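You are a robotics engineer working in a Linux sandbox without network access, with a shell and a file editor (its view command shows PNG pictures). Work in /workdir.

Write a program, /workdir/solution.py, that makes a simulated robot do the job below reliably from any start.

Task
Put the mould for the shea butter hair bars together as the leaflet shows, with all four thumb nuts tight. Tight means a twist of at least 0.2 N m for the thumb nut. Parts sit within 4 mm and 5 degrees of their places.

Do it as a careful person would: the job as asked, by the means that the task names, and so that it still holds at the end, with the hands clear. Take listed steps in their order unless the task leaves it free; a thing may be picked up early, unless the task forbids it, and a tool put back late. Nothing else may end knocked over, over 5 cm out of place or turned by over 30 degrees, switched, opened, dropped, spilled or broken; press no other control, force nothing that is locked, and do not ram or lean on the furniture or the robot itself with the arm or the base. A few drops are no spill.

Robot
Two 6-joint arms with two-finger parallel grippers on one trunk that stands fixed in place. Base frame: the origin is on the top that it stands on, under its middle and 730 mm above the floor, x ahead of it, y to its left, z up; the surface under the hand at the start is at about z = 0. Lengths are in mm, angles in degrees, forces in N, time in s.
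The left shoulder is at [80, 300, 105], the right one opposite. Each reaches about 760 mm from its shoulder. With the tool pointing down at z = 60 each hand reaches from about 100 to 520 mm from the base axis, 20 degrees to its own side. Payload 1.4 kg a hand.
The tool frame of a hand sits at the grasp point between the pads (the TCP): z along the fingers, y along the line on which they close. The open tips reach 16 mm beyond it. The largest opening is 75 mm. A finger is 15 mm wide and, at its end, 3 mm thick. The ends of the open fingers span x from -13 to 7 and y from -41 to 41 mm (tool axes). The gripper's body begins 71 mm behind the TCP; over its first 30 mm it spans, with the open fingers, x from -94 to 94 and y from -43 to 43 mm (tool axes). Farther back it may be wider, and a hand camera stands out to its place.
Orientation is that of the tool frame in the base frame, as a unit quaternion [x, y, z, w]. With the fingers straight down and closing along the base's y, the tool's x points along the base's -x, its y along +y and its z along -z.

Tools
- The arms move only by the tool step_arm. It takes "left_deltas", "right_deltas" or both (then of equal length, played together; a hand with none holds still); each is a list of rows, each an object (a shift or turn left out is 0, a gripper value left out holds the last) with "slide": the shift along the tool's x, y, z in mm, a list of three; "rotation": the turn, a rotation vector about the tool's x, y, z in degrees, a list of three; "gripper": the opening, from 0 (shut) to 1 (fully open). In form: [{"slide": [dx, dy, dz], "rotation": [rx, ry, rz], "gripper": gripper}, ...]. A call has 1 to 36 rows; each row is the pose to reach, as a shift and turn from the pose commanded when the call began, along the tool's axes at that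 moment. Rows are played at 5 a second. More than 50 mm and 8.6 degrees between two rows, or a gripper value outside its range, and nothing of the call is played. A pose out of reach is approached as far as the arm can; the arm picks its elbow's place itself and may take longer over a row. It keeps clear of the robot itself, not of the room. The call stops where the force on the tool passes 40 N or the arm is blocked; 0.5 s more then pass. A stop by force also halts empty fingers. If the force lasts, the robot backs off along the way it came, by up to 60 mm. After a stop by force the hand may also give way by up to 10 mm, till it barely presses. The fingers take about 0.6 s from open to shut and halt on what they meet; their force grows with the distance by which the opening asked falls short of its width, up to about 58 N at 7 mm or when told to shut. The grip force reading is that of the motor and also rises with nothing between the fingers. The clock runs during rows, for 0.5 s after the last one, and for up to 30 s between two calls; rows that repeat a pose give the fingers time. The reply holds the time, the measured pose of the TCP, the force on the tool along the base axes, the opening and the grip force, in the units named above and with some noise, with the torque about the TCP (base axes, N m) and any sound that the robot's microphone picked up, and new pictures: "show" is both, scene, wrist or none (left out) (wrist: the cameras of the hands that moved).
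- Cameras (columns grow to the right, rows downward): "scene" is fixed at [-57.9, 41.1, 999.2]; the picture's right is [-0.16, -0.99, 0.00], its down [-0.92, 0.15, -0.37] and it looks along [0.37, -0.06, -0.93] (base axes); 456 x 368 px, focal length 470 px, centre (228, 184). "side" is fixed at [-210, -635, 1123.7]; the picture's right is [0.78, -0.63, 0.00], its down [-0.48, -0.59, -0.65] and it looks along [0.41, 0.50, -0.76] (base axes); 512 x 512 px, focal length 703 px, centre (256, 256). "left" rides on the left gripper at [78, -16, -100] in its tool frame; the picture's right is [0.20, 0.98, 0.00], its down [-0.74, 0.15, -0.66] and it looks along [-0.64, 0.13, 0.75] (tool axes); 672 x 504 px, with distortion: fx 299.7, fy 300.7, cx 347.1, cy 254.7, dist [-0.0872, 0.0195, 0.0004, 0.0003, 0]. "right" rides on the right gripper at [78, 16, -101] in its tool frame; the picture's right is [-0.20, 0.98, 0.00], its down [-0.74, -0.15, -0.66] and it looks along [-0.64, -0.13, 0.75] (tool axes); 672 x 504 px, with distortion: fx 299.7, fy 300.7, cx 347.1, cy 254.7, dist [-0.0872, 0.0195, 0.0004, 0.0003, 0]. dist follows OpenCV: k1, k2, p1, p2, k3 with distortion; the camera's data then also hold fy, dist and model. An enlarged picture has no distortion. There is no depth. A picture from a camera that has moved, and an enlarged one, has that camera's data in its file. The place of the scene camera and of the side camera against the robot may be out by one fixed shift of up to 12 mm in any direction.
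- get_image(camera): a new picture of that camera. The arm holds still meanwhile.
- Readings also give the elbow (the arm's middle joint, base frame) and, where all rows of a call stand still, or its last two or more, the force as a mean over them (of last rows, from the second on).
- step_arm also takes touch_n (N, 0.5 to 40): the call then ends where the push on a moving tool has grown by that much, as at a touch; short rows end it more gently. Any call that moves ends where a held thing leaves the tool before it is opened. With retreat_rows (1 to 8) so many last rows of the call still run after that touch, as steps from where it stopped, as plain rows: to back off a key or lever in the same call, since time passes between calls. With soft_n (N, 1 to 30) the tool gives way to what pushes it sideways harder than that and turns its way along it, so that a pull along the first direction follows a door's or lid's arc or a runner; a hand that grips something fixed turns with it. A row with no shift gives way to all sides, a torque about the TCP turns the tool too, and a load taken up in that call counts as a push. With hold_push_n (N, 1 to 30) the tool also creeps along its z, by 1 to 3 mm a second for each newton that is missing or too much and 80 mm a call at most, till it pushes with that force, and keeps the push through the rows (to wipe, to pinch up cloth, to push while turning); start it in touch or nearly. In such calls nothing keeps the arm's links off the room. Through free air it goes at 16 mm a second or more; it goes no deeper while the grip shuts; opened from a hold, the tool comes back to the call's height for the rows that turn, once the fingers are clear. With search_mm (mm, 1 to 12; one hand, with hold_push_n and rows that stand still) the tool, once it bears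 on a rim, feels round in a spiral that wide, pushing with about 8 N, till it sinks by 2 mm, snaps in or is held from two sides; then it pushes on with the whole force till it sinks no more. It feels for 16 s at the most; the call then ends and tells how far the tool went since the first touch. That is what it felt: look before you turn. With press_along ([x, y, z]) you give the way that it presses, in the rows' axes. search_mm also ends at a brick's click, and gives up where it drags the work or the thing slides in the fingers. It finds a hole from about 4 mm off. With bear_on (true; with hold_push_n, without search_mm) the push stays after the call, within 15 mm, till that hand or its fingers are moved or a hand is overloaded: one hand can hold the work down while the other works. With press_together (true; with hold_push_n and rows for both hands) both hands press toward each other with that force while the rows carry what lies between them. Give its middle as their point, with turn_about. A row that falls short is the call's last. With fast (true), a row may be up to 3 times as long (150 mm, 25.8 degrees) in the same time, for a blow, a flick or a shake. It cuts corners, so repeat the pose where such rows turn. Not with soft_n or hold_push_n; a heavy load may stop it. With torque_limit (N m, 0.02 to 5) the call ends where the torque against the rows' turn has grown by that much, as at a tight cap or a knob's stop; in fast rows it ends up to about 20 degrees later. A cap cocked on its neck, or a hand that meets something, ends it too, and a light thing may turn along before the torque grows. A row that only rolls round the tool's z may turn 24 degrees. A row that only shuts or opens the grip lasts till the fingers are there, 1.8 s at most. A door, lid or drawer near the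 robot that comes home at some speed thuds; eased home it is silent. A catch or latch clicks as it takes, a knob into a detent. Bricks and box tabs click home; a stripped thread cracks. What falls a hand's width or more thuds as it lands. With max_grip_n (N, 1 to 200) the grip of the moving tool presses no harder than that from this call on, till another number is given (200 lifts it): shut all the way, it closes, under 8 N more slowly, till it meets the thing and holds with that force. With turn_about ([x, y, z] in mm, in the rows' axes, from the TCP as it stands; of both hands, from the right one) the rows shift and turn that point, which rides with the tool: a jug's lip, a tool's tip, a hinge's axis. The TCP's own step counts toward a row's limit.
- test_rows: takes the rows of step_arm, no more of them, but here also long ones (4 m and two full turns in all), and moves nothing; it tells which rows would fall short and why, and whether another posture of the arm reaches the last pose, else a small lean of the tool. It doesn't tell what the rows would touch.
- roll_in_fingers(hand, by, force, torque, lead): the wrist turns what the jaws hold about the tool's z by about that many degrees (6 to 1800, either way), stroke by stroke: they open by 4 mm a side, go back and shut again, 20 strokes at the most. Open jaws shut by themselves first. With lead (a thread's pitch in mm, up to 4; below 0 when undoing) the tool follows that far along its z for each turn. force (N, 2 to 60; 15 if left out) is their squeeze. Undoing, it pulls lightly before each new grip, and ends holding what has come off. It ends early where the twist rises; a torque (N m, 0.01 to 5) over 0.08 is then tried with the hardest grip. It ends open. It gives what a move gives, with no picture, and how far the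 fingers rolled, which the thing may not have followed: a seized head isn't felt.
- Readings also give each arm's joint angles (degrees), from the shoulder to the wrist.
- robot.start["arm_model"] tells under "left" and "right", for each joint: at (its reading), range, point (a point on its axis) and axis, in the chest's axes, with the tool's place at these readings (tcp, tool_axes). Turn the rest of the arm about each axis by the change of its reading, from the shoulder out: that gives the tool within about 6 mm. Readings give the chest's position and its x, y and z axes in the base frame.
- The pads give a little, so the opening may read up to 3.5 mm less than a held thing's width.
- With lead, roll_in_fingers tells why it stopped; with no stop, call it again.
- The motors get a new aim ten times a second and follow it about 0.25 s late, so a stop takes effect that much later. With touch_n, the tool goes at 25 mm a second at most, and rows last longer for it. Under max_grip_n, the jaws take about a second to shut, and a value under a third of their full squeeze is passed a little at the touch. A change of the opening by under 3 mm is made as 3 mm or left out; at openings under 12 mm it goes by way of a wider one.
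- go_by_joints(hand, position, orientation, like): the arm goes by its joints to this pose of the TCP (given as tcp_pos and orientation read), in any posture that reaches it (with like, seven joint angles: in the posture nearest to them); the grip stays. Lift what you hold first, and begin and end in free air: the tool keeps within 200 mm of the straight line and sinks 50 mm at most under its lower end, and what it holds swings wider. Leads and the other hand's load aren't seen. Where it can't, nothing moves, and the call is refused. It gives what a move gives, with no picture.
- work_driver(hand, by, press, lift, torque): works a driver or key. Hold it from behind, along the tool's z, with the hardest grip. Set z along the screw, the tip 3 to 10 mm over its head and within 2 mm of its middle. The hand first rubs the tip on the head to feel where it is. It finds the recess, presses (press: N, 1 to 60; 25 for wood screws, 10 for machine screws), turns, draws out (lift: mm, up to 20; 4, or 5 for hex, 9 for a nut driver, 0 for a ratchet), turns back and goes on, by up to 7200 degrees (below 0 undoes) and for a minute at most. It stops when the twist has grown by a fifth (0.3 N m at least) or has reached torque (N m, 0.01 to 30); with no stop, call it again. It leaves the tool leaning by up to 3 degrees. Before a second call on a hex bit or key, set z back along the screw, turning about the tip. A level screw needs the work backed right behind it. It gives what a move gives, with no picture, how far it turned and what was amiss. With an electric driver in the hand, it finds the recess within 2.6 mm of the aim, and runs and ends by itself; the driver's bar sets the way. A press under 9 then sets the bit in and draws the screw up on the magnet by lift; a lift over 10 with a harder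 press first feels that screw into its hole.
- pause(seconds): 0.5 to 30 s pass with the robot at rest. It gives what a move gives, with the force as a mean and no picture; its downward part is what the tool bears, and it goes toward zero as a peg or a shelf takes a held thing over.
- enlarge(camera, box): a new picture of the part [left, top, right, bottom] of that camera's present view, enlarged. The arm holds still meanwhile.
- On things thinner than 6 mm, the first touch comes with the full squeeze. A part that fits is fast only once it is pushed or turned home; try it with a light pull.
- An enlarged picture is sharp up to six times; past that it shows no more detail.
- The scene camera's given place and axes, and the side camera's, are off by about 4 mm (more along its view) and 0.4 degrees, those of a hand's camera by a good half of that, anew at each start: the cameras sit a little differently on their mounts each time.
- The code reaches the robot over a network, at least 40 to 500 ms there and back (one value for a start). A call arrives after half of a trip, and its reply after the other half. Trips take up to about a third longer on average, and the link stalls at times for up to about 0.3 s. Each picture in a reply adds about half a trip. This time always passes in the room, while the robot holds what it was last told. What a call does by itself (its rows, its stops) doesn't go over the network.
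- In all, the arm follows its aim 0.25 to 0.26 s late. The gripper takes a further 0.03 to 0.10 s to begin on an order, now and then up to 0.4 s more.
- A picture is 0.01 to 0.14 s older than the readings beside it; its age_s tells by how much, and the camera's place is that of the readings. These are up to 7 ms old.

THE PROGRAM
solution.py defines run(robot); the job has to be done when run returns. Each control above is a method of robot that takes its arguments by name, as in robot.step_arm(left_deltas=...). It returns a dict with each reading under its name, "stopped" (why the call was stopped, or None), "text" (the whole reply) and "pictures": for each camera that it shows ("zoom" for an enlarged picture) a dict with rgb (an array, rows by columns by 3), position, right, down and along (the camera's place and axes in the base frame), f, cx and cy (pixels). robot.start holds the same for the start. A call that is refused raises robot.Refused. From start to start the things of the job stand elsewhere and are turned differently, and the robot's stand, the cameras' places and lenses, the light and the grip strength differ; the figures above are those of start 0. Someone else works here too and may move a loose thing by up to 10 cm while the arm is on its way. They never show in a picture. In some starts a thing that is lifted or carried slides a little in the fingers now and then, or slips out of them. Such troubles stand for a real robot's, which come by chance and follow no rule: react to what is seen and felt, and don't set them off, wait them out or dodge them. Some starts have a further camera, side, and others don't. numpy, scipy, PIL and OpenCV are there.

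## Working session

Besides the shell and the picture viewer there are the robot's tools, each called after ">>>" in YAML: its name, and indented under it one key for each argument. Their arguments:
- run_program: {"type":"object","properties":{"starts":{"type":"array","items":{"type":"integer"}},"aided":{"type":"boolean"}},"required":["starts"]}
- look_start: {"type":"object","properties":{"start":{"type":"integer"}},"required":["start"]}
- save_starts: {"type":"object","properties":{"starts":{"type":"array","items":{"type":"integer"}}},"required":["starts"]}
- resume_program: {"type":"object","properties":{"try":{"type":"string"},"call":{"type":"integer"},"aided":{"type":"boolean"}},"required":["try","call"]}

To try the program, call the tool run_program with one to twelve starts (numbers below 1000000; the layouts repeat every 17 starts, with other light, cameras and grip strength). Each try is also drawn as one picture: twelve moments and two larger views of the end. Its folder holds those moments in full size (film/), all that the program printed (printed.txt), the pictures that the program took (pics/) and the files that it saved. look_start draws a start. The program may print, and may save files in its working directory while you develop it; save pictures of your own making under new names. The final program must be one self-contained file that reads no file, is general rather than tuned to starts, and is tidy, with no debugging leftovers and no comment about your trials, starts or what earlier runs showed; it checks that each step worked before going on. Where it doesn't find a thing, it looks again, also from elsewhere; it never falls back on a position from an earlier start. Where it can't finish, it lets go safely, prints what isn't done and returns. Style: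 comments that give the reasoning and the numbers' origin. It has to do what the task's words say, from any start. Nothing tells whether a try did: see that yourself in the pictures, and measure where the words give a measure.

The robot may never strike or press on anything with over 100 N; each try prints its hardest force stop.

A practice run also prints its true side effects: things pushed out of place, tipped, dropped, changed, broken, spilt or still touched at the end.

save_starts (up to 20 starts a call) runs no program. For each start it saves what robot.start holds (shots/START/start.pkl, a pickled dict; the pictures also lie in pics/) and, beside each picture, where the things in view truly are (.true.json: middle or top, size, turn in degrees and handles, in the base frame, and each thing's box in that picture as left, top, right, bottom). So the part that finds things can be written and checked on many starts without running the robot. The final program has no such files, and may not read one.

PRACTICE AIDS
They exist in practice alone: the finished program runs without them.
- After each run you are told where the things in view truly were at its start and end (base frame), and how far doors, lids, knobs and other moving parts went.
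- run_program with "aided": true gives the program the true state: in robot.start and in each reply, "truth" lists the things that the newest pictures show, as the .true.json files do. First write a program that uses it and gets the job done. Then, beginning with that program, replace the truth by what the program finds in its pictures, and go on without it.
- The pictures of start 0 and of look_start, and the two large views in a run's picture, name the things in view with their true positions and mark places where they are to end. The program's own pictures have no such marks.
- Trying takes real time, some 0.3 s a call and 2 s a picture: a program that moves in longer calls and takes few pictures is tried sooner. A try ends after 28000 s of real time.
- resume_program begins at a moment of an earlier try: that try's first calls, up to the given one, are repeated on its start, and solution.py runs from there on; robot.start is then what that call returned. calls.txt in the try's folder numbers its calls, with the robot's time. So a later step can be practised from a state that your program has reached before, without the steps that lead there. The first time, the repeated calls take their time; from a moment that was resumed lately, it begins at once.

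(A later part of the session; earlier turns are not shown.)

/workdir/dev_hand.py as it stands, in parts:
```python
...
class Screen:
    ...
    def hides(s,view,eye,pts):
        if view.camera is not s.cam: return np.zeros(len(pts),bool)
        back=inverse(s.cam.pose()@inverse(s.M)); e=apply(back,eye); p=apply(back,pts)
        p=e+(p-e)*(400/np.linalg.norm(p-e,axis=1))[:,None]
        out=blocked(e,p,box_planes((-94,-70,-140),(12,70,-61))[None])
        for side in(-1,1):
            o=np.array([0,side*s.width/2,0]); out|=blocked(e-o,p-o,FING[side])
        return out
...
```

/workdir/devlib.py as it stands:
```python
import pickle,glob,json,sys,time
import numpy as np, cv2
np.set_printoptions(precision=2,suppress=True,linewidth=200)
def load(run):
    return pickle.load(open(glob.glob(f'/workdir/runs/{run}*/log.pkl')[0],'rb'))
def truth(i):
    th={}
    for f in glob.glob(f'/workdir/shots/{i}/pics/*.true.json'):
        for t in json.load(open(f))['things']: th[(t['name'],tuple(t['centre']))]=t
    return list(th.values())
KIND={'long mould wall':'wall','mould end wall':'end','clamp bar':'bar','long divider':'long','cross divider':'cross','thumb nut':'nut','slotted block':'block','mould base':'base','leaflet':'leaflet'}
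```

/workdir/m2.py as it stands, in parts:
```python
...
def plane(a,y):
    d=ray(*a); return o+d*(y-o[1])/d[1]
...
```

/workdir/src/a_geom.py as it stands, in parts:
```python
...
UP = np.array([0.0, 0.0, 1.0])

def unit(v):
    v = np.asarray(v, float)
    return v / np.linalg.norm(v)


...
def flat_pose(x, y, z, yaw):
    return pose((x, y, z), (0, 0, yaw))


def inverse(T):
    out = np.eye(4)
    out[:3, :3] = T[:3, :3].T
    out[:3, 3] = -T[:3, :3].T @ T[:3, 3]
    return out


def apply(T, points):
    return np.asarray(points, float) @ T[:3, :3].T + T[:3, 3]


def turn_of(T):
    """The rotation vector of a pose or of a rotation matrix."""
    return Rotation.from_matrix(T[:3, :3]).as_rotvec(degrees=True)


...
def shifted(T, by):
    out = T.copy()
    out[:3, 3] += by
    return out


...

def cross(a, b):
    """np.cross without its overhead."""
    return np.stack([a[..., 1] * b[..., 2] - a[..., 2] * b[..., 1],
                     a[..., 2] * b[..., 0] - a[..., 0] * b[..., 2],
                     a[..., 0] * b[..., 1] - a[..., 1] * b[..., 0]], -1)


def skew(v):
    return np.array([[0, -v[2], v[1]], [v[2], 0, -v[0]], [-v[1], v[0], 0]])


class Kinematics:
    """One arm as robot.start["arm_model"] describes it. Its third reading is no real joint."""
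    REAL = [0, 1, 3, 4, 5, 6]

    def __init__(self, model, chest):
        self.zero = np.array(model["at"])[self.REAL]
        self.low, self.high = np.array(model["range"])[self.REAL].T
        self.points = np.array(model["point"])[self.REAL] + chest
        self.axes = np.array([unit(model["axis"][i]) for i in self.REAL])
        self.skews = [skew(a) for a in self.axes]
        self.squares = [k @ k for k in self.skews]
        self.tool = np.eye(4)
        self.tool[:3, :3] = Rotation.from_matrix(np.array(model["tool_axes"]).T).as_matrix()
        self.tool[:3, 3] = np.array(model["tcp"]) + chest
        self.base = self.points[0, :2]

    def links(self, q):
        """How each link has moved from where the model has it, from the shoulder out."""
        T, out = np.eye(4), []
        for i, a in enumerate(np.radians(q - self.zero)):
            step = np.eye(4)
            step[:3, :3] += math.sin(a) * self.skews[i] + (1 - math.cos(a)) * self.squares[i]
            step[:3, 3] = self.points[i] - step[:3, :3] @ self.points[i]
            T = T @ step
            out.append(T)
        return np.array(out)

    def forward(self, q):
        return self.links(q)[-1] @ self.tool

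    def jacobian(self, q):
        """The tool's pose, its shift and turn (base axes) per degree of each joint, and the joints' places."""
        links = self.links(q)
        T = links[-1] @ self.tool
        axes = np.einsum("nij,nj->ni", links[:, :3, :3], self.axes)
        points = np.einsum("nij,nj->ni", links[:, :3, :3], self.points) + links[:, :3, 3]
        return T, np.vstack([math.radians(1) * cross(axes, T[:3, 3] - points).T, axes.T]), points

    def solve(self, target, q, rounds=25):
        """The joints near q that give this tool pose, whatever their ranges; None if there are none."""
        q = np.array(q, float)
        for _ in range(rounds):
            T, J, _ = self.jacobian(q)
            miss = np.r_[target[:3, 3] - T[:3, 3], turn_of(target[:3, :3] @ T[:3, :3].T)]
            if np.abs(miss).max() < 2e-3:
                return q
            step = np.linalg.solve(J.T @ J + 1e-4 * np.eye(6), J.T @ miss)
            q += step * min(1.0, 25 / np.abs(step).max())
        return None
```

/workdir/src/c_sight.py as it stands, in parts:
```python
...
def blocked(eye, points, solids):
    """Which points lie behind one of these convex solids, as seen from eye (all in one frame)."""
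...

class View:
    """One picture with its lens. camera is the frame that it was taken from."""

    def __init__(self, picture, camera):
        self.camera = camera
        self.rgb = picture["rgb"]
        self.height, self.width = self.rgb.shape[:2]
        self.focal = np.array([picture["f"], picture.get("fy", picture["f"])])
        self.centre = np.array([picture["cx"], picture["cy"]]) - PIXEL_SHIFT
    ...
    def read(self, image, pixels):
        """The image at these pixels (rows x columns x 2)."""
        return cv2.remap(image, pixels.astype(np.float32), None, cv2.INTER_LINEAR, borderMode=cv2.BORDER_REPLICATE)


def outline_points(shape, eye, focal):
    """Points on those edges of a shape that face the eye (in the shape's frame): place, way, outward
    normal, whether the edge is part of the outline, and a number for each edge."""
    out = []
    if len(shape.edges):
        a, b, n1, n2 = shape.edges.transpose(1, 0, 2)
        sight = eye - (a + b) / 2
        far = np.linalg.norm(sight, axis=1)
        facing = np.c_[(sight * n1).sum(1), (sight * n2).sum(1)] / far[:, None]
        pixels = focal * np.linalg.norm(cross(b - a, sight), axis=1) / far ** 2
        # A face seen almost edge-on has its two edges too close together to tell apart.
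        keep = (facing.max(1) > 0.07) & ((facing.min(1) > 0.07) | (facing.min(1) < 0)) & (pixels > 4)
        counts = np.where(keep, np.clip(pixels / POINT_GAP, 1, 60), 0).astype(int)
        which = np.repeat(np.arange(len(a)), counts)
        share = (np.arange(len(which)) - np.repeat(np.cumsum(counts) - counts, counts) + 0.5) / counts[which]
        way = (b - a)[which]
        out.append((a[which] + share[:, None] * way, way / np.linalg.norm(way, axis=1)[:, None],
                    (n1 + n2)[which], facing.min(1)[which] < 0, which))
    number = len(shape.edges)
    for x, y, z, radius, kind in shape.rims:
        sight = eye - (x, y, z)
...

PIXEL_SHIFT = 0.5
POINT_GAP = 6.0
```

View /workdir/v/a.png

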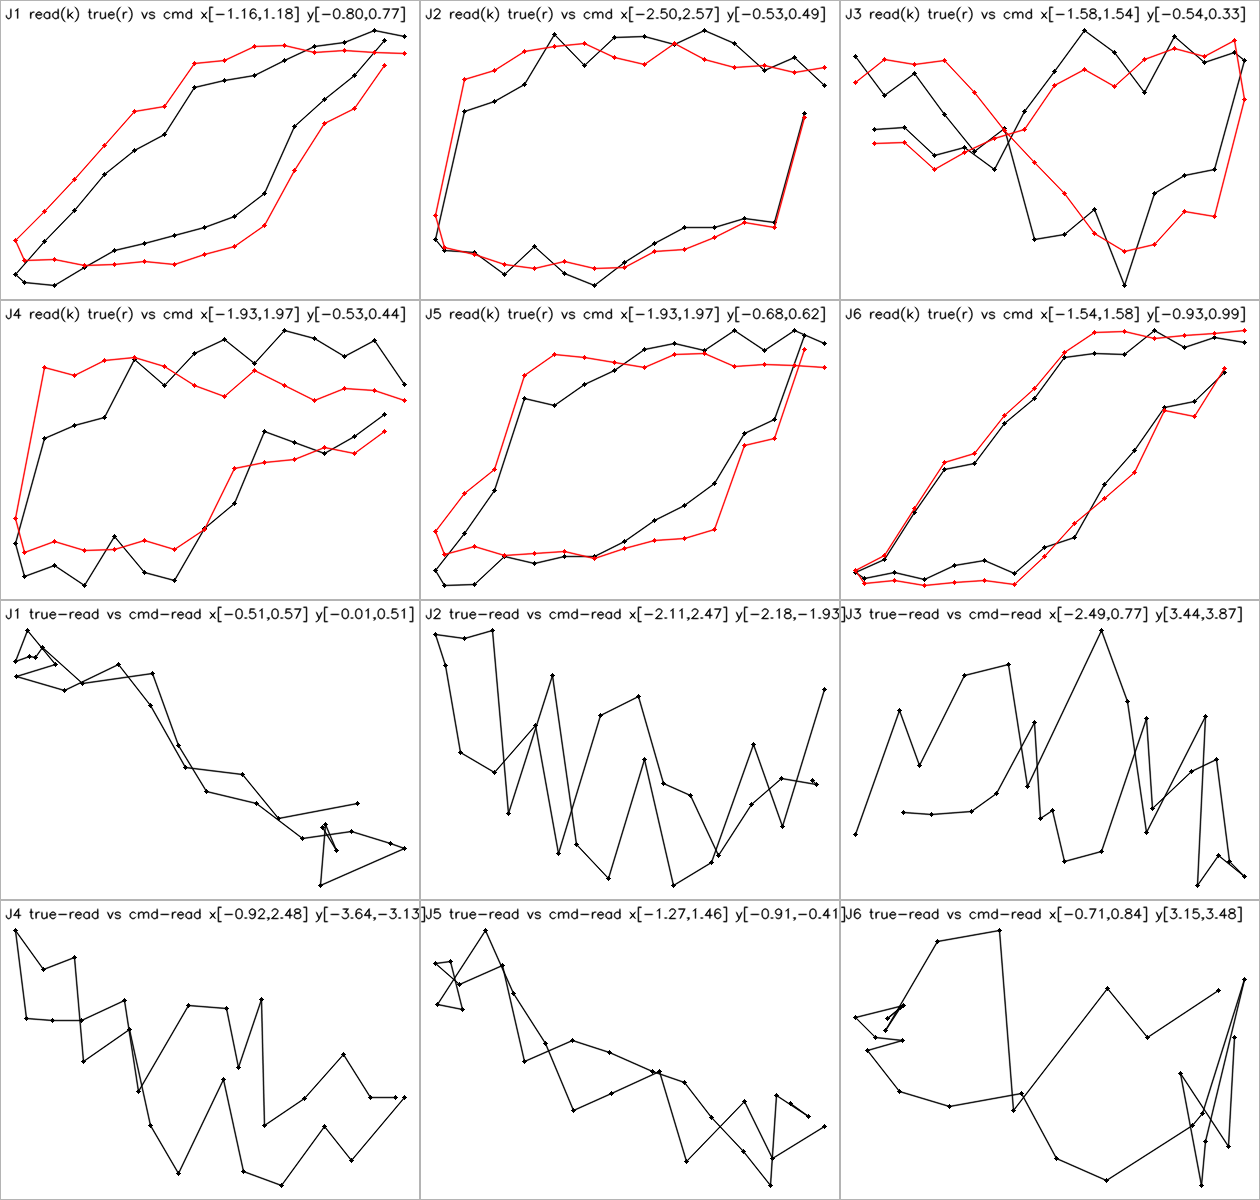

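```bash
cd /workdir && cat > t6.py <<'E'
from devlib import *
exec(open('src/a_geom.py').read())
np.set_printoptions(precision=3)
for i,h in((0,'left'),(7,'right')):
    st=pickle.load(open(f'shots/{i}/start.pkl','rb')); K=Kinematics(st['arm_model'][h],np.array([0,0,105.]))
    q=np.array([0,0,90,0,90,0.]); T,J,pts=K.jacobian(q); print(K.zero,K.low,K.high); print(np.c_[pts,J[3:].T]); print(T)
st=pickle.load(open(f'shots/0/start.pkl','rb'));K=Kinematics(st['arm_model']['left'],np.array([0,0,105.]))
E=[]
for x in load('005'):
    if 'pic' in x or x['h']!='left': continue
    r=x['r']; q=np.array(r['left_joint angles'])[K.REAL]; T,J,pts=K.jacobian(q)
    E.append(np.r_[r['left_tcp_pos']-T[:3,3],Rotation.from_matrix(Rotation.from_quat(r['left_orientation']).as_matrix()@T[:3,:3].T).as_rotvec(degrees=True),r['left_elbow']-pts[2]])
print(np.mean(E,0),np.std(E,0)); print(r['left_joint angles'],r['left_tcp_pos'],r['left_orientation'])
for i in range(17):
    print(i,[(t['name'][:7],[int(a) for a in t['centre'][:2]],[int(a) for a in t['size']],int(t['yaw'])) for t in truth(i) if KIND.get(t['name']) in('leaflet','base') ], sorted({t['name'] for t in truth(i) if t['name'] not in KIND}))
E
python3 t6.py
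```

```text
[ 0.65 24.85 76.32 78.68 88.67  0.96] [-148.  -88.    2.  -88.    2. -118.] [173. 118. 175.  88. 178. 118.]
[[ 60.    300.     64.1     0.      0.     -1.   ]
 [ 80.002 299.927 105.      0.      1.      0.   ]
 [ 79.949 299.991 369.023   0.      1.      0.   ]
 [324.984 299.951 429.028   0.      1.     -0.   ]
 [398.987 299.999 468.537   0.     -0.      1.   ]
 [434.294 299.968 429.051  -1.      0.      0.   ]]
[[ -0.      0.      1.    565.232]
 [ -0.      1.     -0.    299.938]
 [ -1.     -0.     -0.    385.043]
 [  0.      0.      0.      1.   ]]
[ 0.62 25.62 73.79 81.25 89.05  0.87] [-148.  -88.    2.  -88.    2. -118.] [173. 118. 175.  88. 178. 118.]
[[  60.    -300.      64.1      0.       0.       1.   ]
 [  80.001 -300.016  105.       0.       1.       0.   ]
 [  80.025 -299.95   369.074    0.       1.      -0.   ]
 [ 325.032 -299.971  429.039    0.       1.       0.   ]
 [ 399.083 -299.99   468.497   -0.       0.      -1.   ]
 [ 434.344 -300.044  429.003    1.       0.      -0.   ]]
[[  -0.      -0.       1.     565.389]
 [   0.       1.       0.    -299.996]
 [  -1.       0.      -0.     385.033]
 [   0.       0.       0.       1.   ]]
[ 0.024  0.068 -0.082  0.002  0.004 -0.002 -0.072  0.    -0.067] [0.238 0.22  0.217 0.059 0.053 0.057 0.332 0.272 0.321]
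[18.1, 11.8, 0.0, 92.2, 77.6, 90.8, 19.1] [320.9, 202.0, 123.0] [-0.009, 1.0, 0.01, -0.011]
0 [] ['small hair roller']
1 [] ['large hair roller', 'small hair roller']
2 [] ['medium hair roller', 'small hair roller']
3 [('leaflet', [584, -223], [420, 193, 265], -86)] []
4 [] ['large hair roller', 'small hair roller']
5 [] ['small hair roller']
6 [] ['small hair roller']
7 [('leaflet', [581, -137], [420, 193, 265], -87)] []
8 [] ['medium hair roller']
9 [] ['large hair roller', 'small hair roller']
10 [('leaflet', [553, -93], [420, 193, 265], -88)] []
11 [] ['small hair roller']
12 [] ['large hair roller', 'small hair roller']
13 [] ['large hair roller', 'small hair roller']
14 [] ['small hair roller']
15 [] ['small hair roller']
16 [] ['large hair roller', 'small hair roller']
```

```bash
cd /workdir && mkdir -p old && cp -r src old/src1 && python3 - <<'E'
s=open('src/a_geom.py').read()
s=s[:s.index('class Kinematics')]
s=s.replace('''def inverse(T):
    out = np.eye(4)
    out[:3, :3] = T[:3, :3].T
    out[:3, 3] = -T[:3, :3].T @ T[:3, 3]
    return out


def apply(T, points):
    return np.asarray(points, float) @ T[:3, :3].T + T[:3, 3]
''','''inverse = np.linalg.inv


def apply(T, points):
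    """The points moved by one pose, or by each of a stack of poses."""
    shift = T[:3, 3] if T.ndim == 2 else T[..., None, :3, 3]
    return np.asarray(points, float) @ np.swapaxes(T[..., :3, :3], -1, -2) + shift
''')
s=s.replace('''    return Rotation.from_matrix(T[:3, :3]).as_rotvec(degrees=True)''','''    return Rotation.from_matrix(T[..., :3, :3]).as_rotvec(degrees=True)''')
s=s.replace('''    out[:3, 3] += by
''','''    out[..., :3, 3] += by
''')
s=s.replace('''def unit(v):''','''class Trouble(Exception):
    """A step did not work; the message says what was seen or felt."""


def unit(v):''')
s=s.replace('''def cross(a, b):''','''def ramp(value, off, on):
    """0 at off and beyond, 1 at on and beyond."""
    return np.clip((value - off) / (on - off), 0, 1)


def cross(a, b):''')
s+='''class Kinematics:
    """One arm as robot.start["arm_model"] describes it: a turning base, three joints that bend in its
    upright plane, one that swings the hand sideways and one that rolls it. Takes stacks of postures too."""
    REAL = [0, 1, 3, 4, 5, 6]                     # the third reading belongs to no joint
    SQUARE = np.array([0, 0, 90, 0, 90, 0.0])     # the upper arm upright, the hand level and straight ahead

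    def __init__(self, model, chest):
        self.zero = np.array(model["at"])[self.REAL]
        self.low, self.high = np.array(model["range"])[self.REAL].T
        self.points = np.array(model["point"])[self.REAL] + chest
        self.axes = np.array([unit(model["axis"][i]) for i in self.REAL])
        self.skews = np.array([skew(a) for a in self.axes])
        self.tool = pose(np.array(model["tcp"]) + chest, turn_of(np.array(model["tool_axes"]).T))
        self.base = self.points[0, :2]
        tool, points, axes = self.chain(self.SQUARE)
        self.signs = np.round(axes[range(6), [2, 1, 1, 1, 2, 0]])
        wrist = np.array([points[4, 0], self.base[1], points[5, 2]])    # where the last two axes cross
        self.wrist, self.level = apply(inverse(tool), wrist), tool[:3, :3]
        in_plane = [complex(p[0] - self.base[0], p[2]) for p in (*points[1:4], wrist)]
        self.shoulder, (self.upper, self.fore, self.palm) = in_plane[0], np.diff(in_plane)

    def chain(self, q):
        """The tool's pose, a point on each joint's axis, and those axes."""
        a = np.radians(q - self.zero)[..., None, None]
        turns = np.eye(3) + np.sin(a) * self.skews + (1 - np.cos(a)) * (self.skews @ self.skews)
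        links = np.zeros(turns.shape[:-2] + (4, 4))
        links[..., :3, :3], links[..., 3, 3] = turns, 1
        links[..., :3, 3] = self.points - (turns @ self.points[..., None])[..., 0]
        for i in range(1, 6):
            links[..., i, :, :] = links[..., i - 1, :, :] @ links[..., i, :, :]
        turns = links[..., :3, :3]
        return (links[..., 5, :, :] @ self.tool, (turns @ self.points[..., None])[..., 0] + links[..., :3, 3],
                (turns @ self.axes[..., None])[..., 0])

    def forward(self, q):
        return self.chain(q)[0]

    def jacobian(self, q, point):
        """How a point that rides with the tool shifts (mm) and turns (degrees) per degree of each joint."""
        _, points, axes = self.chain(q)
        return np.vstack([math.radians(1) * cross(axes, point - points).T, axes.T])

    def solve(self, T):
        """The elbow-up posture for a tool pose, whatever the joints' ranges; NaN where it is out of reach."""
        wrist = T[..., :3, :3] @ self.wrist + T[..., :3, 3]
        out = wrist[..., 0] - self.base[0] + 1j * (wrist[..., 1] - self.base[1])
        R = T[..., :3, :3] @ self.level.T
        flat = (R[..., 0, :] + 1j * R[..., 1, :]) * np.exp(-1j * np.angle(out))[..., None]
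        # With the base's turn taken out, R is a pitch about y, a swing about z and a roll about x.
        pitch = np.arctan2(-R[..., 2, 0], flat.real[..., 0])
        swing = np.arcsin(np.clip(flat.imag[..., 0], -1, 1))
        roll = np.arctan2(-flat.imag[..., 2], flat.imag[..., 1])
        span = abs(out) + 1j * wrist[..., 2] - self.palm * np.exp(-1j * pitch) - self.shoulder
        a, b = abs(self.upper), abs(self.fore)
        cosine = (abs(span) ** 2 - a * a - b * b) / (2 * a * b)
        bend = np.arccos(np.where(abs(cosine) <= 1, cosine, np.nan))
        shoulder = np.angle(self.upper / span) - np.arctan2(b * np.sin(bend), a + b * np.cos(bend))
        elbow = bend - np.angle(self.upper / self.fore)
        turns = np.stack([np.angle(out), shoulder, elbow, pitch - shoulder - elbow, swing, roll], -1)
        return self.SQUARE + self.signs * np.degrees(turns)
'''
open('src/a_geom.py','w').write(s)
E
cat > src/b_shapes.py <<'E'


# ----------------------------------------------------------------------------------------------
# The shapes of the things. Each has its origin in the middle of its underside, x along its length.
# The sizes are measured on close pictures of the parts.
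# ----------------------------------------------------------------------------------------------
PLATE = (233.8, 141.6, 13.0)
STUD_X, STUD_Y, STUD_TOP, STUD_RADIUS = 97.35, 55.25, 80.0, 2.8
THREAD_FOOT = 68.0                # the studs are bright and threaded from here up
HOLE_RADIUS = 3.55
WALL, END, LONG, CROSS = (222.0, 19.85, 45.0), (96.0, 8.0, 45.0), (166.0, 3.05, 44.0), (96.0, 3.05, 60.0)
CELL, END_X = 40.85, 84.3         # from the middle of the mould to the outer cross dividers and to the end walls
BAR, NUT, BLOCK = (134.0, 27.8, 14.0), (26.2, 26.2, 15.2), (212.0, 184.2, 15.8)
HUB = 5.5                         # a nut's knurled disc stands this high on its narrower hub
LEAFLET, LEAFLET_SLOPE = (420.0, 297.0, 3.0), 62.0    # an A3 board on an easel
# The block has a slot every 36 mm, whose floor is 5 mm above the table.
RACK = [(kind, flat_pose(36 * i - 90, 0, 5, -90)) for i, kind in enumerate(["cross"] * 3 + ["end"] * 2 + ["long"])]


def box_planes(low, high):
    """A box as the planes [normal, offset] that bound it: inside, normal . p <= offset."""
    return np.c_[np.vstack([np.eye(3), -np.eye(3)]), np.r_[high, -np.array(low, float)]]


def post_planes(x, y, radius, foot, top):
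    a = np.radians(np.arange(0, 360, 36.0))
    sides = np.c_[np.cos(a), np.sin(a), 0 * a, radius + x * np.cos(a) + y * np.sin(a)]
    return np.vstack([sides, [0, 0, 1, top], [0, 0, -1, -foot]])


def hull_planes(corners):
    return np.unique(np.round(ConvexHull(corners).equations, 6), axis=0) * [1, 1, 1, -1]


def stacked(solids):
    """Convex solids in one array; those with fewer planes repeat their first."""
    most = max(len(s) for s in solids)
    return np.array([np.vstack([s] + [s[:1]] * (most - len(s))) for s in solids])


def rectangle(length, width):
    return [(-length / 2, -width / 2), (length / 2, -width / 2), (length / 2, width / 2), (-length / 2, width / 2)]


def prism_edges(outline, axis, low, high):
    """Edges as start, end and the normals of the two faces that meet there. The outline runs
    anticlockwise, in (x, y) for the axis z and in (x, z) for the axis y."""
    u, v, w = np.eye(3)[[0, 1, 2] if axis == "z" else [0, 2, 1]]
    corners = [a * u + b * v for a, b in outline]
    sides = list(zip(corners, corners[1:] + corners[:1]))
    ways = [unit(b - a) for a, b in sides]
    normals = [(d @ v) * u - (d @ u) * v for d in ways]
    edges = []
    for i, (a, b) in enumerate(sides):
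        edges += [(a + low * w, b + low * w, normals[i], -w), (a + high * w, b + high * w, normals[i], w)]
        if ways[i - 1] @ normals[i] > 0.5:    # a hollow corner shows no edge
            edges.append((a + low * w, a + high * w, normals[i - 1], normals[i]))
    return edges


class Shape:
    """What a camera can see of a thing, what the thing hides, and the room that it takes."""

    def __init__(self, colour, size):
        self.colour, self.size = colour, np.array(size)
        self.middle = self.size * UP / 2
        self.edges = []
        self.rims = []       # level circles: x, y, z, radius, and 1 for a post's top, 0 for its foot, -1 for a hole
        self.posts = []      # upright cylinders: x, y, radius, foot, top
        self.spots = []      # points on the faces, with their normals
        self.notches = []    # the middles of the grooves' mouths
        self.solids = []
        self.room = [(self.middle, self.size / 2)]    # boxes as middle and half size

    def box(self, low, high):
        """Adds a solid box with spots on its faces."""
        self.solids.append(box_planes(low, high))
        spacing = max(8.0, self.size[1] / 10)
        grid = [np.linspace(a, b, 2 * max(1, int((b - a) / spacing)) + 1)[1::2] for a, b in zip(low, high)]
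        for axis in range(3):
            for side, at in ((-1, low[axis]), (1, high[axis])):
                face = [[at] if i == axis else grid[i] for i in range(3)]
                self.spots += [(p, side * np.eye(3)[axis]) for p in itertools.product(*face)]

    def finish(self):
        self.edges = np.array(self.edges, float).reshape(-1, 4, 3)
        self.spots = np.array(self.spots, float)
        self.solids = stacked(self.solids)
        self.bounds = box_planes(np.min([m - h for m, h in self.room], 0), np.max([m + h for m, h in self.room], 0))
        return self


def slab(colour, size, hole_x=None):
    shape = Shape(colour, size)
    shape.edges = prism_edges(rectangle(*size[:2]), "z", 0, size[2])
    shape.box(shape.middle - shape.size / 2, shape.middle + shape.size / 2)
    shape.rims = [(x, 0, size[2], HOLE_RADIUS, -1) for x in (-hole_x, hole_x)] if hole_x else []
    return shape


def grooved_wall(colour, size, grooves, hole_x=None):
    """A wall with upright grooves (middle, width) in its face at -y; they are 4.6 deep and flare by 1.3 at the top."""
    length, thick, high = size
    front, floor = -thick / 2, 4.6 - thick / 2

    def outline(flare):
        corners = rectangle(length, thick)
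        notches = [(x + side * (width / 2 + flare), y) for x, width in grooves
                   for side, y in ((-1, front), (-1, floor), (1, floor), (1, front))]
        return prism_edges(corners[:1] + notches + corners[1:], "z", 0, high)

    shape = Shape(colour, size)
    shape.edges = [wide if wide[3][2] > 0 else narrow for narrow, wide in zip(outline(0), outline(1.3))]
    shape.box((-length / 2, floor, 0), (length / 2, thick / 2, high))
    ends = [-length / 2] + [x + side * width / 2 for x, width in grooves for side in (-1, 1)] + [length / 2]
    for a, b in zip(ends[::2], ends[1::2]):
        shape.box((a, front, 0), (b, floor, high))
    shape.rims = [(x, 0, high, HOLE_RADIUS, -1) for x in (-hole_x, hole_x)] if hole_x else []
    shape.notches = [(x, front + 2, high) for x, _ in grooves]
    return shape


def sheet(colour, size, right_half, boxes):
    """An upright sheet from the right half of its outline in (x, z), filled by boxes (x0, x1, z0, z1)."""
    shape, half = Shape(colour, size), size[1] / 2
    shape.edges = prism_edges(right_half + [(-x, z) for x, z in right_half[::-1]], "y", -half, half)
    for x0, x1, z0, z1 in boxes:
        shape.box((x0, -half, z0), (x1, half, z1))
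    return shape


def base_shape():
    shape = slab("grey", PLATE)
    for x, y in itertools.product((-STUD_X, STUD_X), (-STUD_Y, STUD_Y)):
        shape.posts.append((x, y, STUD_RADIUS, PLATE[2], STUD_TOP - 1))
        shape.rims += [(x, y, STUD_TOP - 1.4, STUD_RADIUS, 1)]    # below the tip's chamfer
        shape.rims += [(x, y, z, STUD_RADIUS, 0) for z in (THREAD_FOOT, PLATE[2])]
        shape.solids.append(post_planes(x, y, STUD_RADIUS, PLATE[2], STUD_TOP))
        shape.room.append((np.array([x, y, STUD_TOP / 2]), np.array([STUD_RADIUS, STUD_RADIUS, STUD_TOP / 2])))
    return shape


def long_shape():
    """Three slots, 4 wide and chamfered by 2, reach from the top down to a height of 21."""
    end, _, high = LONG
    slot = [(4, high), (2, high - 2), (2, 21), (-2, 21), (-2, high - 2), (-4, high)]
    ribs = [(-end / 2, -CELL - 2), (2 - CELL, -2), (2, CELL - 2), (CELL + 2, end / 2)]
    return sheet("grey", LONG, [(end / 2, 0), (end / 2, high)] + [(CELL + x, z) for x, z in slot] + slot[:3],
                 [(-end / 2, end / 2, 0, 21)] + [(a, b, 21, high) for a, b in ribs])


def cross_shape():
    """One slot reaches from below up to 22.5; a tab, 32 wide, stands on the shoulders, which are 44 high."""
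    end, top = CROSS[0] / 2, CROSS[2]
    shape = sheet("gold", CROSS, [(2, 22.5), (2, 2), (4, 0), (end, 0), (end, 44), (16, 44), (16, top - 4), (12, top)],
                  [(-end, -2, 0, 22.5), (2, end, 0, 22.5), (-end, end, 22.5, 44), (-16, 16, 44, top - 2)])
    shape.room = [(22 * UP, np.array([end, 1.5, 22])), (top / 2 * UP, np.array([16, 1.5, top / 2]))]
    return shape


def nut_shape():
    shape, radius, high = Shape("gold", NUT), NUT[0] / 2, NUT[2]
    shape.posts, shape.solids = [(0, 0, radius, HUB, high)], [post_planes(0, 0, radius - 0.3, HUB, high)]
    shape.rims = [(0, 0, high, radius, 1), (0, 0, HUB, radius, 0), (0, 0, high, 3.0, -1)]
    for a in np.radians(np.arange(0, 360, 20)):
        out = np.array([math.cos(a), math.sin(a), 0])
        shape.spots += [(r * out + high * UP, UP) for r in (6.5, 10.5)] + [(radius * out + (high + HUB) / 2 * UP, out)]
    return shape


SHAPES = {kind: shape.finish() for kind, shape in {
    "base": base_shape(),
    "wall": grooved_wall("wood", WALL, [(-END_X, 9.2), (-CELL, 4), (0, 4), (CELL, 4), (END_X, 9.2)], STUD_X),
    "end": grooved_wall("brown", END, [(0, 4)]),
    "long": long_shape(),
    "cross": cross_shape(),
    "bar": slab("teal", BAR, STUD_Y),
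    "nut": nut_shape(),
    "block": slab("warm", BLOCK),
    "leaflet": slab("bright", LEAFLET)}.items()}
E
python3 - <<'E'
s=open('/workdir/old/src1/c_sight.py').read()
head=s[:s.index('class View')]
outline=s[s.index('def outline_points'):s.index('PIXEL_SHIFT = 0.5')].replace('POINT_GAP','6').replace('''    """Points on those edges of a shape that face the eye (in the shape's frame): place, way, outward
    normal, whether the edge is part of the outline, and a number for each edge."""''','''    """Points, some 6 px apart, on those edges of a shape that face the eye (in the shape's frame): place,
    way, outward normal, whether the edge is part of the outline, and a number for each edge."""''')
view='''# Brightness, red against green and yellow against blue: some edges show in the hue alone.
OPPONENT = np.array([[0.33, 0.34, 0.33], [0.9, -0.9, 0.0], [0.35, 0.35, -0.7]], np.float32).T
DIRECTIONS = 8
CONTRAST = 0.028    # an edge counts half where the picture changes by this share of its brightness per pixel


def direction_bin(across):
    return np.round(np.arctan2(across[..., 1], across[..., 0]) * DIRECTIONS / math.pi).astype(int) % DIRECTIONS


class View:
    """One picture with its lens. camera is the frame that it was taken from."""

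    def __init__(self, picture, camera):
        self.camera = camera
        self.rgb = picture["rgb"]
        self.height, self.width = self.rgb.shape[:2]
        self.focal = np.array([picture["f"], picture.get("fy", picture["f"])])
        self.centre = np.array([picture["cx"], picture["cy"]]) - 0.5    # the first pixel's middle is at 0.5
        self.dist = np.array(picture.get("dist", np.zeros(5)), float)
        self.smooth = cv2.GaussianBlur(self.rgb.astype(np.float32), (0, 0), 0.7)
        self.kept = {}

    def project(self, points):
        """Pixels of points given in the camera's frame."""
        xy = points[..., :2] / np.maximum(points[..., 2:], 1.0)
        if self.dist.any():
            k1, k2, p1, p2, k3 = self.dist
            x, y = xy[..., 0], xy[..., 1]
            r2 = x * x + y * y
            scale = 1 + r2 * (k1 + r2 * (k2 + r2 * k3))
            xy = np.stack([x * scale + 2 * p1 * x * y + p2 * (r2 + 2 * x * x),
                           y * scale + p1 * (r2 + 2 * y * y) + 2 * p2 * x * y], -1)
        return xy * self.focal + self.centre

    def lens(self, points):
        """How the pixel (2) moves with each point (3) of the camera's frame."""
        at = self.project(points)
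        return np.stack([(self.project(points + 0.01 * e) - at) / 0.01 for e in np.eye(3)], -1)

    def shows(self, points, margin=4):
        u = self.project(points)
        inside = (u > margin).all(-1) & (u < [self.width - 1 - margin, self.height - 1 - margin]).all(-1)
        return inside & (points[..., 2] > 20)

    @staticmethod
    def read(image, pixels):
        """The image at these pixels (rows x columns x 2)."""
        return cv2.remap(image, pixels.astype(np.float32), None, cv2.INTER_LINEAR, borderMode=cv2.BORDER_REPLICATE)

    def likeness(self, colour):
        """How well each pixel has this colour, from 0 to 1. The limits lie midway between the colours that
        the parts and the table have in these cameras; ratios to green change little with the light."""
        if "hue" not in self.kept:
            logs = np.log(self.smooth + 4)
            self.kept["hue"] = logs[..., 0] - logs[..., 1], logs[..., 2] - logs[..., 1], logs[..., 1].copy()
        if colour not in self.kept:
            red, blue, light = self.kept["hue"]
            orange = red + 0.35 * blue    # 0 for yellow, brass and the table, 0.16 for wood, 0.27 for the end walls
            self.kept[colour] = {
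                "teal": lambda: ramp(red, -0.03, -0.2) * ramp(blue, 0.3, 0.15),
                "wood": lambda: ramp(red, 0.15, 0.24) * ramp(orange, 0.05, 0.11) * ramp(blue, -0.05, -0.15),
                "brown": lambda: ramp(red, 0.18, 0.28) * ramp(orange, 0.13, 0.2) * ramp(light, 4.8, 4.4),
                "gold": lambda: ramp(blue, -0.36, -0.55) * ramp(orange, 0.16, 0.08),
                "warm": lambda: ramp(red, 0.15, 0.24) * ramp(blue, -0.05, -0.15),
                "grey": lambda: ramp(red, -0.2, -0.08) * ramp(red, 0.3, 0.2) * ramp(blue, -0.55, -0.38),
                "bright": lambda: self.likeness("grey") * ramp(light - np.median(light), 0.1, 0.3),
            }[colour]().astype(np.float32)
        return self.kept[colour]

    def maps(self, colours, reach):
        """Shrunken maps that answer to an edge of each direction within reach pixels, and then one for each
        colour, with the factor that they are shrunk by."""
        if "edges" not in self.kept:
            image = self.smooth @ OPPONENT
            gx, gy = cv2.Sobel(image, -1, 1, 0, scale=1 / 8), cv2.Sobel(image, -1, 0, 1, scale=1 / 8)
            xx, xy, yy = [cv2.transform(a, np.ones((1, 3))) for a in (gx * gx, gx * gy, gy * gy)]
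            square = (xx + yy) / (image[..., 0] + 40) ** 2
            strength = (255 * square / (square + CONTRAST ** 2)).astype(np.uint8)
            below = (np.arctan2(2 * xy, xx - yy) * (DIRECTIONS / math.tau) + DIRECTIONS).astype(np.uint8) % DIRECTIONS
            self.kept["edges"] = [strength * ((below == b) | (below == (b - 1) % DIRECTIONS)) for b in range(DIRECTIONS)]
        shrink = max(1, int(reach / 1.5))
        window = np.ones((2 * int(0.7 * reach) + 1,) * 2, np.uint8)
        layers = [cv2.dilate(edges, window)[::shrink, ::shrink] / np.float32(255) for edges in self.kept["edges"]]
        layers += [self.likeness(colour)[::shrink, ::shrink] for colour in colours]
        layers = np.array([cv2.GaussianBlur(layer, (0, 0), 0.6 * reach / shrink) for layer in layers])
        layers[:DIRECTIONS] -= 0.7 * layers[:DIRECTIONS].mean(0)    # print and clutter have edges of all directions
        layers[:, [0, -1], :] = layers[:, :, [0, -1]] = 0
        return layers, shrink


def look_up(maps, layer, pixels):
    layers, shrink = maps
    at = (pixels / shrink + 0.5).astype(np.int32)
    return layers[layer, at[..., 1].clip(0, layers.shape[1] - 1), at[..., 0].clip(0, layers.shape[2] - 1)]


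'''
open('/workdir/src/c_sight.py','w').write(head+view+outline.rstrip()+'\n')
E
cat > src/d_world.py <<'E'


# ----------------------------------------------------------------------------------------------
# What is known: every pose with its uncertainty, in one Kalman filter that each picture improves.
# A spread is the standard deviation along and about a frame's own x, y and z.
# ----------------------------------------------------------------------------------------------
class Frame:
    """A pose relative to a parent frame (None: the base frame), with six slots in the filter."""

    def __init__(self, world, parent, local, spread):
        self.world, self.parent, self.local = world, parent, local
        self.slots = world.enrol(self, spread)

    def pose(self):
        return self.local if self.parent is None else self.parent.pose() @ self.local

    def motion(self):
        """How the frame moves per unit of each slot: shift at the base's origin (3) and turn in radians (3)."""
        G = np.zeros((6, len(self.world.doubt))) if self.parent is None else self.parent.motion()
        T = self.pose()
        turn = math.radians(1) * T[:3, :3]
        G[:, self.slots] += np.block([[T[:3, :3], skew(T[:3, 3]) @ turn], [np.zeros((3, 3)), turn]])
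        return G

    def state(self):
        return self.parent, self.local

    def correct(self, state, by):
        self.parent, self.local = state[0], state[1] @ pose(by[:3], by[3:]) if by.any() else state[1]

    def put(self, parent, local, spread):
        """Starts afresh from this pose."""
        self.parent, self.local = parent, local
        self.world.doubt[self.slots, :] = self.world.doubt[:, self.slots] = 0
        self.loosen(spread)

    def loosen(self, spread):
        self.world.doubt[self.slots, self.slots] += np.diag(np.square(spread))


class Thing(Frame):
    def __init__(self, world, kind):
        super().__init__(world, None, np.eye(4), np.zeros(6))
        self.kind, self.shape = kind, SHAPES[kind]
        self.known = False
        self.count, self.match, self.fill = 0, 0.0, 0.0    # in the last picture: edge points, edges and colour found
        world.things.append(self)

    def middle(self):
        return apply(self.pose(), self.shape.middle)

    def family(self):
        """The thing and all that rides on it."""
        return [self] + [t for t in self.world.present() if t.parent is self]

    def lie(self, T, spread, spread_yaw):
        """Starts afresh at rest on the table, where it can only shift and turn in the table's plane."""
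        self.put(None, T, np.zeros(6))
        self.shove(spread, spread_yaw)
        self.loosen([0.1, 0.1, 0.1, 0.03, 0.03, 0.03])
        self.known = True

    def shove(self, spread, spread_yaw):
        """Allows for its having been pushed about on the table."""
        R = self.pose()[:3, :3]
        self.world.doubt[self.slots, self.slots] += block_diag(spread ** 2 * R[:2].T @ R[:2],
                                                               spread_yaw ** 2 * np.outer(R[2], R[2]))

    def in_view(self):
        return self.count >= 12

    def agrees(self):
        """Where a thing truly is, most of its edges and its colour show; beside it, few do."""
        return self.in_view() and self.match > 0.42 and self.fill > 0.45


class World:
    def __init__(self):
        self.doubt = np.zeros((0, 0))    # the covariance of all slots
        self.members, self.things, self.arms = [], [], []
        self.random = np.random.default_rng(0)

    def enrol(self, member, spread):
        first = len(self.doubt)
        self.doubt = block_diag(self.doubt, np.diag(np.square(spread)))
        self.members.append(member)
        return slice(first, len(self.doubt))

    def present(self):
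        return [t for t in self.things if t.known]

    def save(self):
        return [m.state() for m in self.members], self.doubt.copy()

    def restore(self, saved, by=None):
        """Goes back to a saved state, corrected by so much in each slot."""
        self.doubt = saved[1].copy()
        by = np.zeros(len(self.doubt)) if by is None else by
        for member, state in zip(self.members, saved[0]):
            member.correct(state, by[member.slots])

    def hidden(self, view, points):
        """Which points (base frame) some thing or arm hides from this view."""
        eye = view.camera.pose()[:3, 3]
        out = np.zeros(len(points), bool)
        for thing in self.present():
            back = inverse(thing.pose())
            near, there = apply(back, eye), apply(back, points)
            maybe = np.flatnonzero(~out & blocked(near, there, thing.shape.bounds[None]))
            if len(maybe):
                out[maybe] = blocked(near, there[maybe], thing.shape.solids)
        for arm in self.arms:
            out[~out] = arm.hides(view.camera, points[~out])
        return out


class Marks:
    """The edge points and the coloured spots of some things that a view should show. Spots have edge -1."""

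    def __init__(self, world, view, things):
        self.view, self.things = view, things
        camera, rows = view.camera.pose(), []
        for i, thing in enumerate(things):
            T = thing.pose()
            eye = apply(inverse(T), camera[:3, 3])
            place, way, normal, outline, edge = outline_points(thing.shape, eye, view.focal[0])
            spots, faces = thing.shape.spots.transpose(1, 0, 2)
            facing = np.flatnonzero(((eye - spots) * faces).sum(1) > 0.2 * np.linalg.norm(eye - spots, axis=1))
            facing = facing[::len(facing) // 70 + 1]
            place, normal = np.vstack([place, spots[facing]]), np.vstack([normal, faces[facing]])
            way, outline = np.vstack([way, faces[facing]]), np.r_[outline, np.zeros(len(facing), bool)]
            keep = view.shows(apply(inverse(camera) @ T, place))
            parts = (np.full(len(place), i), place, way @ T[:3, :3].T, outline,
                     np.r_[edge + 1000 * i, np.full(len(facing), -1)], apply(T, place + 0.25 * normal))
            rows.append([part[keep] for part in parts])
        *parts, lifted = [np.concatenate(part) for part in zip(*rows)]
        keep = ~world.hidden(view, lifted)
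        self.owner, self.place, way, self.outline, self.edge = [part[keep] for part in parts]
        self.on_edge = self.edge >= 0
        self.update()
        self.lens = view.lens(self.seen) @ camera[:3, :3].T
        along = np.einsum("nij,nj->ni", self.lens, way)
        self.across = np.c_[-along[:, 1], along[:, 0]] / np.maximum(np.linalg.norm(along, axis=1), 1e-9)[:, None]
        _, group, sizes = np.unique(self.edge, return_inverse=True, return_counts=True)
        self.fellows = sizes[group]    # how many points share each point's edge

    def update(self):
        poses = np.array([t.pose() for t in self.things])[self.owner]
        self.where = np.einsum("nij,nj->ni", poses[:, :3, :3], self.place) + poses[:, :3, 3]
        self.seen = apply(inverse(self.view.camera.pose()), self.where)
        self.pixels = self.view.project(self.seen)

    def slopes(self):
        """How each point moves in the picture (2) per unit of each slot."""
        rows = np.concatenate([self.lens, cross(self.where[:, None], self.lens)], 2)
        own = self.view.camera.motion()
        out = np.zeros(rows.shape[:2] + own.shape[1:])
        for i in np.unique(self.owner):
            out[self.owner == i] = rows[self.owner == i] @ (self.things[i].motion() - own)
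        return out

    def worth(self):
        """An edge point's say in a score. Long edges still match when a thing is off along them, so count less."""
        return self.on_edge * np.where(self.outline, 1, 0.5) / np.sqrt(np.maximum(self.fellows / 3, 1))

    def find_edges(self, reach):
        """Across each point, the three strongest edges within reach pixels: offsets and strengths (0 to 1)."""
        view, step, k = (self.view, 0.5, 1) if reach < 6 else (self.view, 1.0, 1)
        t = np.arange(-reach - 1.5, reach + 1.6, step)
        line = self.pixels[:, None] + t[:, None] * self.across[:, None]
        side = np.c_[-self.across[:, 1], self.across[:, 0]][:, None]
        profile = sum(view.read(view.smooth, line + s * side) for s in (-1.3, 0, 1.3)) @ OPPONENT / 3
        slope = np.linalg.norm(profile[:, 2:] - profile[:, :-2], axis=2) / (2 * step)
        a, b, c = slope[:, :-2], slope[:, 1:-1], slope[:, 2:]
        offset = t[2:-2] + step * np.clip((c - a) / np.maximum(2 * (2 * b - a - c), 1e-6), -0.5, 0.5)
        contrast = b / (profile[:, 2:-2, 0] + 40)
        strength = ((b > a) & (b >= c) & self.on_edge[:, None]) * contrast ** 2 / (contrast ** 2 + CONTRAST ** 2)
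        best = np.argsort(-strength * contrast, axis=1)[:, :3]
        return np.take_along_axis(offset, best, 1), np.take_along_axis(strength, best, 1)


def search(world, view, things):
    """Tries thousands of the errors that the filter still allows, from coarse to fine, and returns the one
    that lays the things' edges and colours best on the picture."""
    marks = Marks(world, view, things)
    if marks.on_edge.sum() < 8:
        return np.zeros(len(world.doubt))
    colours = sorted({t.shape.colour for t in things})
    worth = marks.worth() / marks.worth().sum() + 0.3 * ~marks.on_edge / max(1, (~marks.on_edge).sum())
    some = np.flatnonzero(world.random.random(len(worth)) < 300 * worth)
    worth = np.maximum(worth[some], 1 / 300).astype(np.float32)
    layer = np.where(marks.on_edge, direction_bin(marks.across),
                     DIRECTIONS + np.array([colours.index(t.shape.colour) for t in things])[marks.owner])[some]
    slopes = marks.slopes()[some].reshape(2 * len(some), -1)
    # The few combinations of errors that move the points most, each scaled to one standard deviation.
    used = np.flatnonzero(np.abs(slopes).max(0) > 1e-9)
    sizes, ways = np.linalg.eigh(world.doubt[np.ix_(used, used)])
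    sizes, ways = sizes[sizes > 1e-9], ways[:, sizes > 1e-9]
    root = world.doubt[:, used] @ ways / np.sqrt(sizes)
    _, moves, modes = np.linalg.svd(slopes @ root / math.sqrt(len(some)), full_matrices=False)
    moves = moves[:max(1, min(9, (moves > 0.6).sum()))]
    basis = root @ modes[:len(moves)].T
    shifts, origin = (slopes @ basis).T.astype(np.float32), marks.pixels[some].astype(np.float32)
    tries, reach = 1.2 * world.random.normal(size=(2000 if moves[0] > 4 else 700, len(moves))), max(1.5, moves[0] / 4)
    while True:
        maps = view.maps(colours, reach)
        for _ in range(2):
            pixels = origin + (tries.astype(np.float32) @ shifts).reshape(len(tries), -1, 2)
            best = tries[np.argsort(0.002 * (tries ** 2).sum(1) - look_up(maps, layer, pixels) @ worth)[:50]]
            jitter = world.random.normal(size=(600, len(moves))) * np.minimum(0.6, 0.6 * reach / moves)
            tries = np.vstack([best, np.repeat(best, 12, 0) + jitter])
        if reach <= 1.5:
            return basis @ best[0]
        reach = max(1.5, reach / 1.8)


def fit(world, view, things, by):
    """From the correction by on, pulls the things' edges onto the picture's and updates the filter."""
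    saved = world.save()
    doubt = saved[1]
    world.restore(saved, by)
    for reach in (5.0, 3.0, 2.0):
        marks = Marks(world, view, things)
        if marks.on_edge.sum() < 8:
            world.restore(saved)
            return
        offsets, strengths = marks.find_edges(reach)
        origin = marks.pixels
        # The points of one edge share its faults (0.2 px, 0.1 mm), so a long edge counts as no more than two.
        shared = 0.2 ** 2 + (0.1 * view.focal[0] / marks.seen[:, 2]) ** 2
        variance = (0.4 ** 2 + marks.fellows / 2 * shared) * np.where(marks.outline, 1, 2)
        J = np.einsum("ni,nij->nj", marks.across, marks.slopes())
        used = np.flatnonzero(np.abs(J).max(0) > 1e-9)
        J, block = J[:, used], doubt[np.ix_(used, used)]
        for width in reach * np.array([0.5, 0.35, 0.25]):
            misses = offsets - ((marks.pixels - origin) * marks.across).sum(1)[:, None]
            shares = strengths * np.exp(-0.5 * (misses / width) ** 2)
            shares /= shares.sum(1)[:, None] + 0.15    # the rest goes to "no edge here"
            weight = shares.sum(1) / (variance + 0.3 * width ** 2)
            miss = (shares * misses).sum(1) / np.maximum(shares.sum(1), 1e-9)
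            H = J.T @ (weight[:, None] * J)
            gain = np.linalg.solve(np.eye(len(used)) + block @ H, doubt[used]).T
            by = gain @ (J.T @ (weight * miss) + H @ by[used])
            world.restore(saved, by)
            marks.update()
    after = doubt - gain @ H @ doubt[used]
    world.doubt = (after + after.T) / 2


def judge(world, view, things):
    """Notes for each thing how much of it is in view, and how much of its edges and colour the picture has."""
    marks = Marks(world, view, things)
    found, worth = np.zeros(len(marks.owner)), marks.worth()
    if len(found):
        offsets, strengths = marks.find_edges(2.0)
        slack = 1.0 + 0.3 * view.focal[0] / marks.seen[:, 2:]    # 1 px and 0.3 mm
        found = (ramp(strengths, 0.15, 0.5) * (np.abs(offsets) < slack)).max(1)
    for i, thing in enumerate(things):
        edges, spots = (marks.owner == i) & marks.on_edge, (marks.owner == i) & ~marks.on_edge
        thing.count = int(edges.sum())
        thing.match = found[edges] @ worth[edges] / max(worth[edges].sum(), 1e-9)
        thing.fill = 1.0
        if spots.sum() > 3:
            thing.fill = float(view.read(view.likeness(thing.shape.colour), marks.pixels[None, spots]).mean())
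    marks.found = found  # DBG
    view.marks = marks  # DBG


def measure(world, view, things):
    """Improves the filter with those of the things that the picture shows where they are thought to be."""
    judge(world, view, things)
    things = [t for t in things if t.count]
    saved = world.save()
    for _ in range(3):
        if not things:
            return
        fit(world, view, things, search(world, view, things))
        judge(world, view, things)
        good = [t for t in things if t.agrees()]
        if len(good) == sum(t.in_view() for t in things) and good:
            return
        world.restore(saved)
        things = good
    for thing in things:
        thing.count = 0
E
sed -i 's/view, step, k = (self.view, 0.5, 1) if reach < 6 else (self.view, 1.0, 1)/view, step = self.view, 0.5/' src/d_world.py
```

```text
(no output)
```

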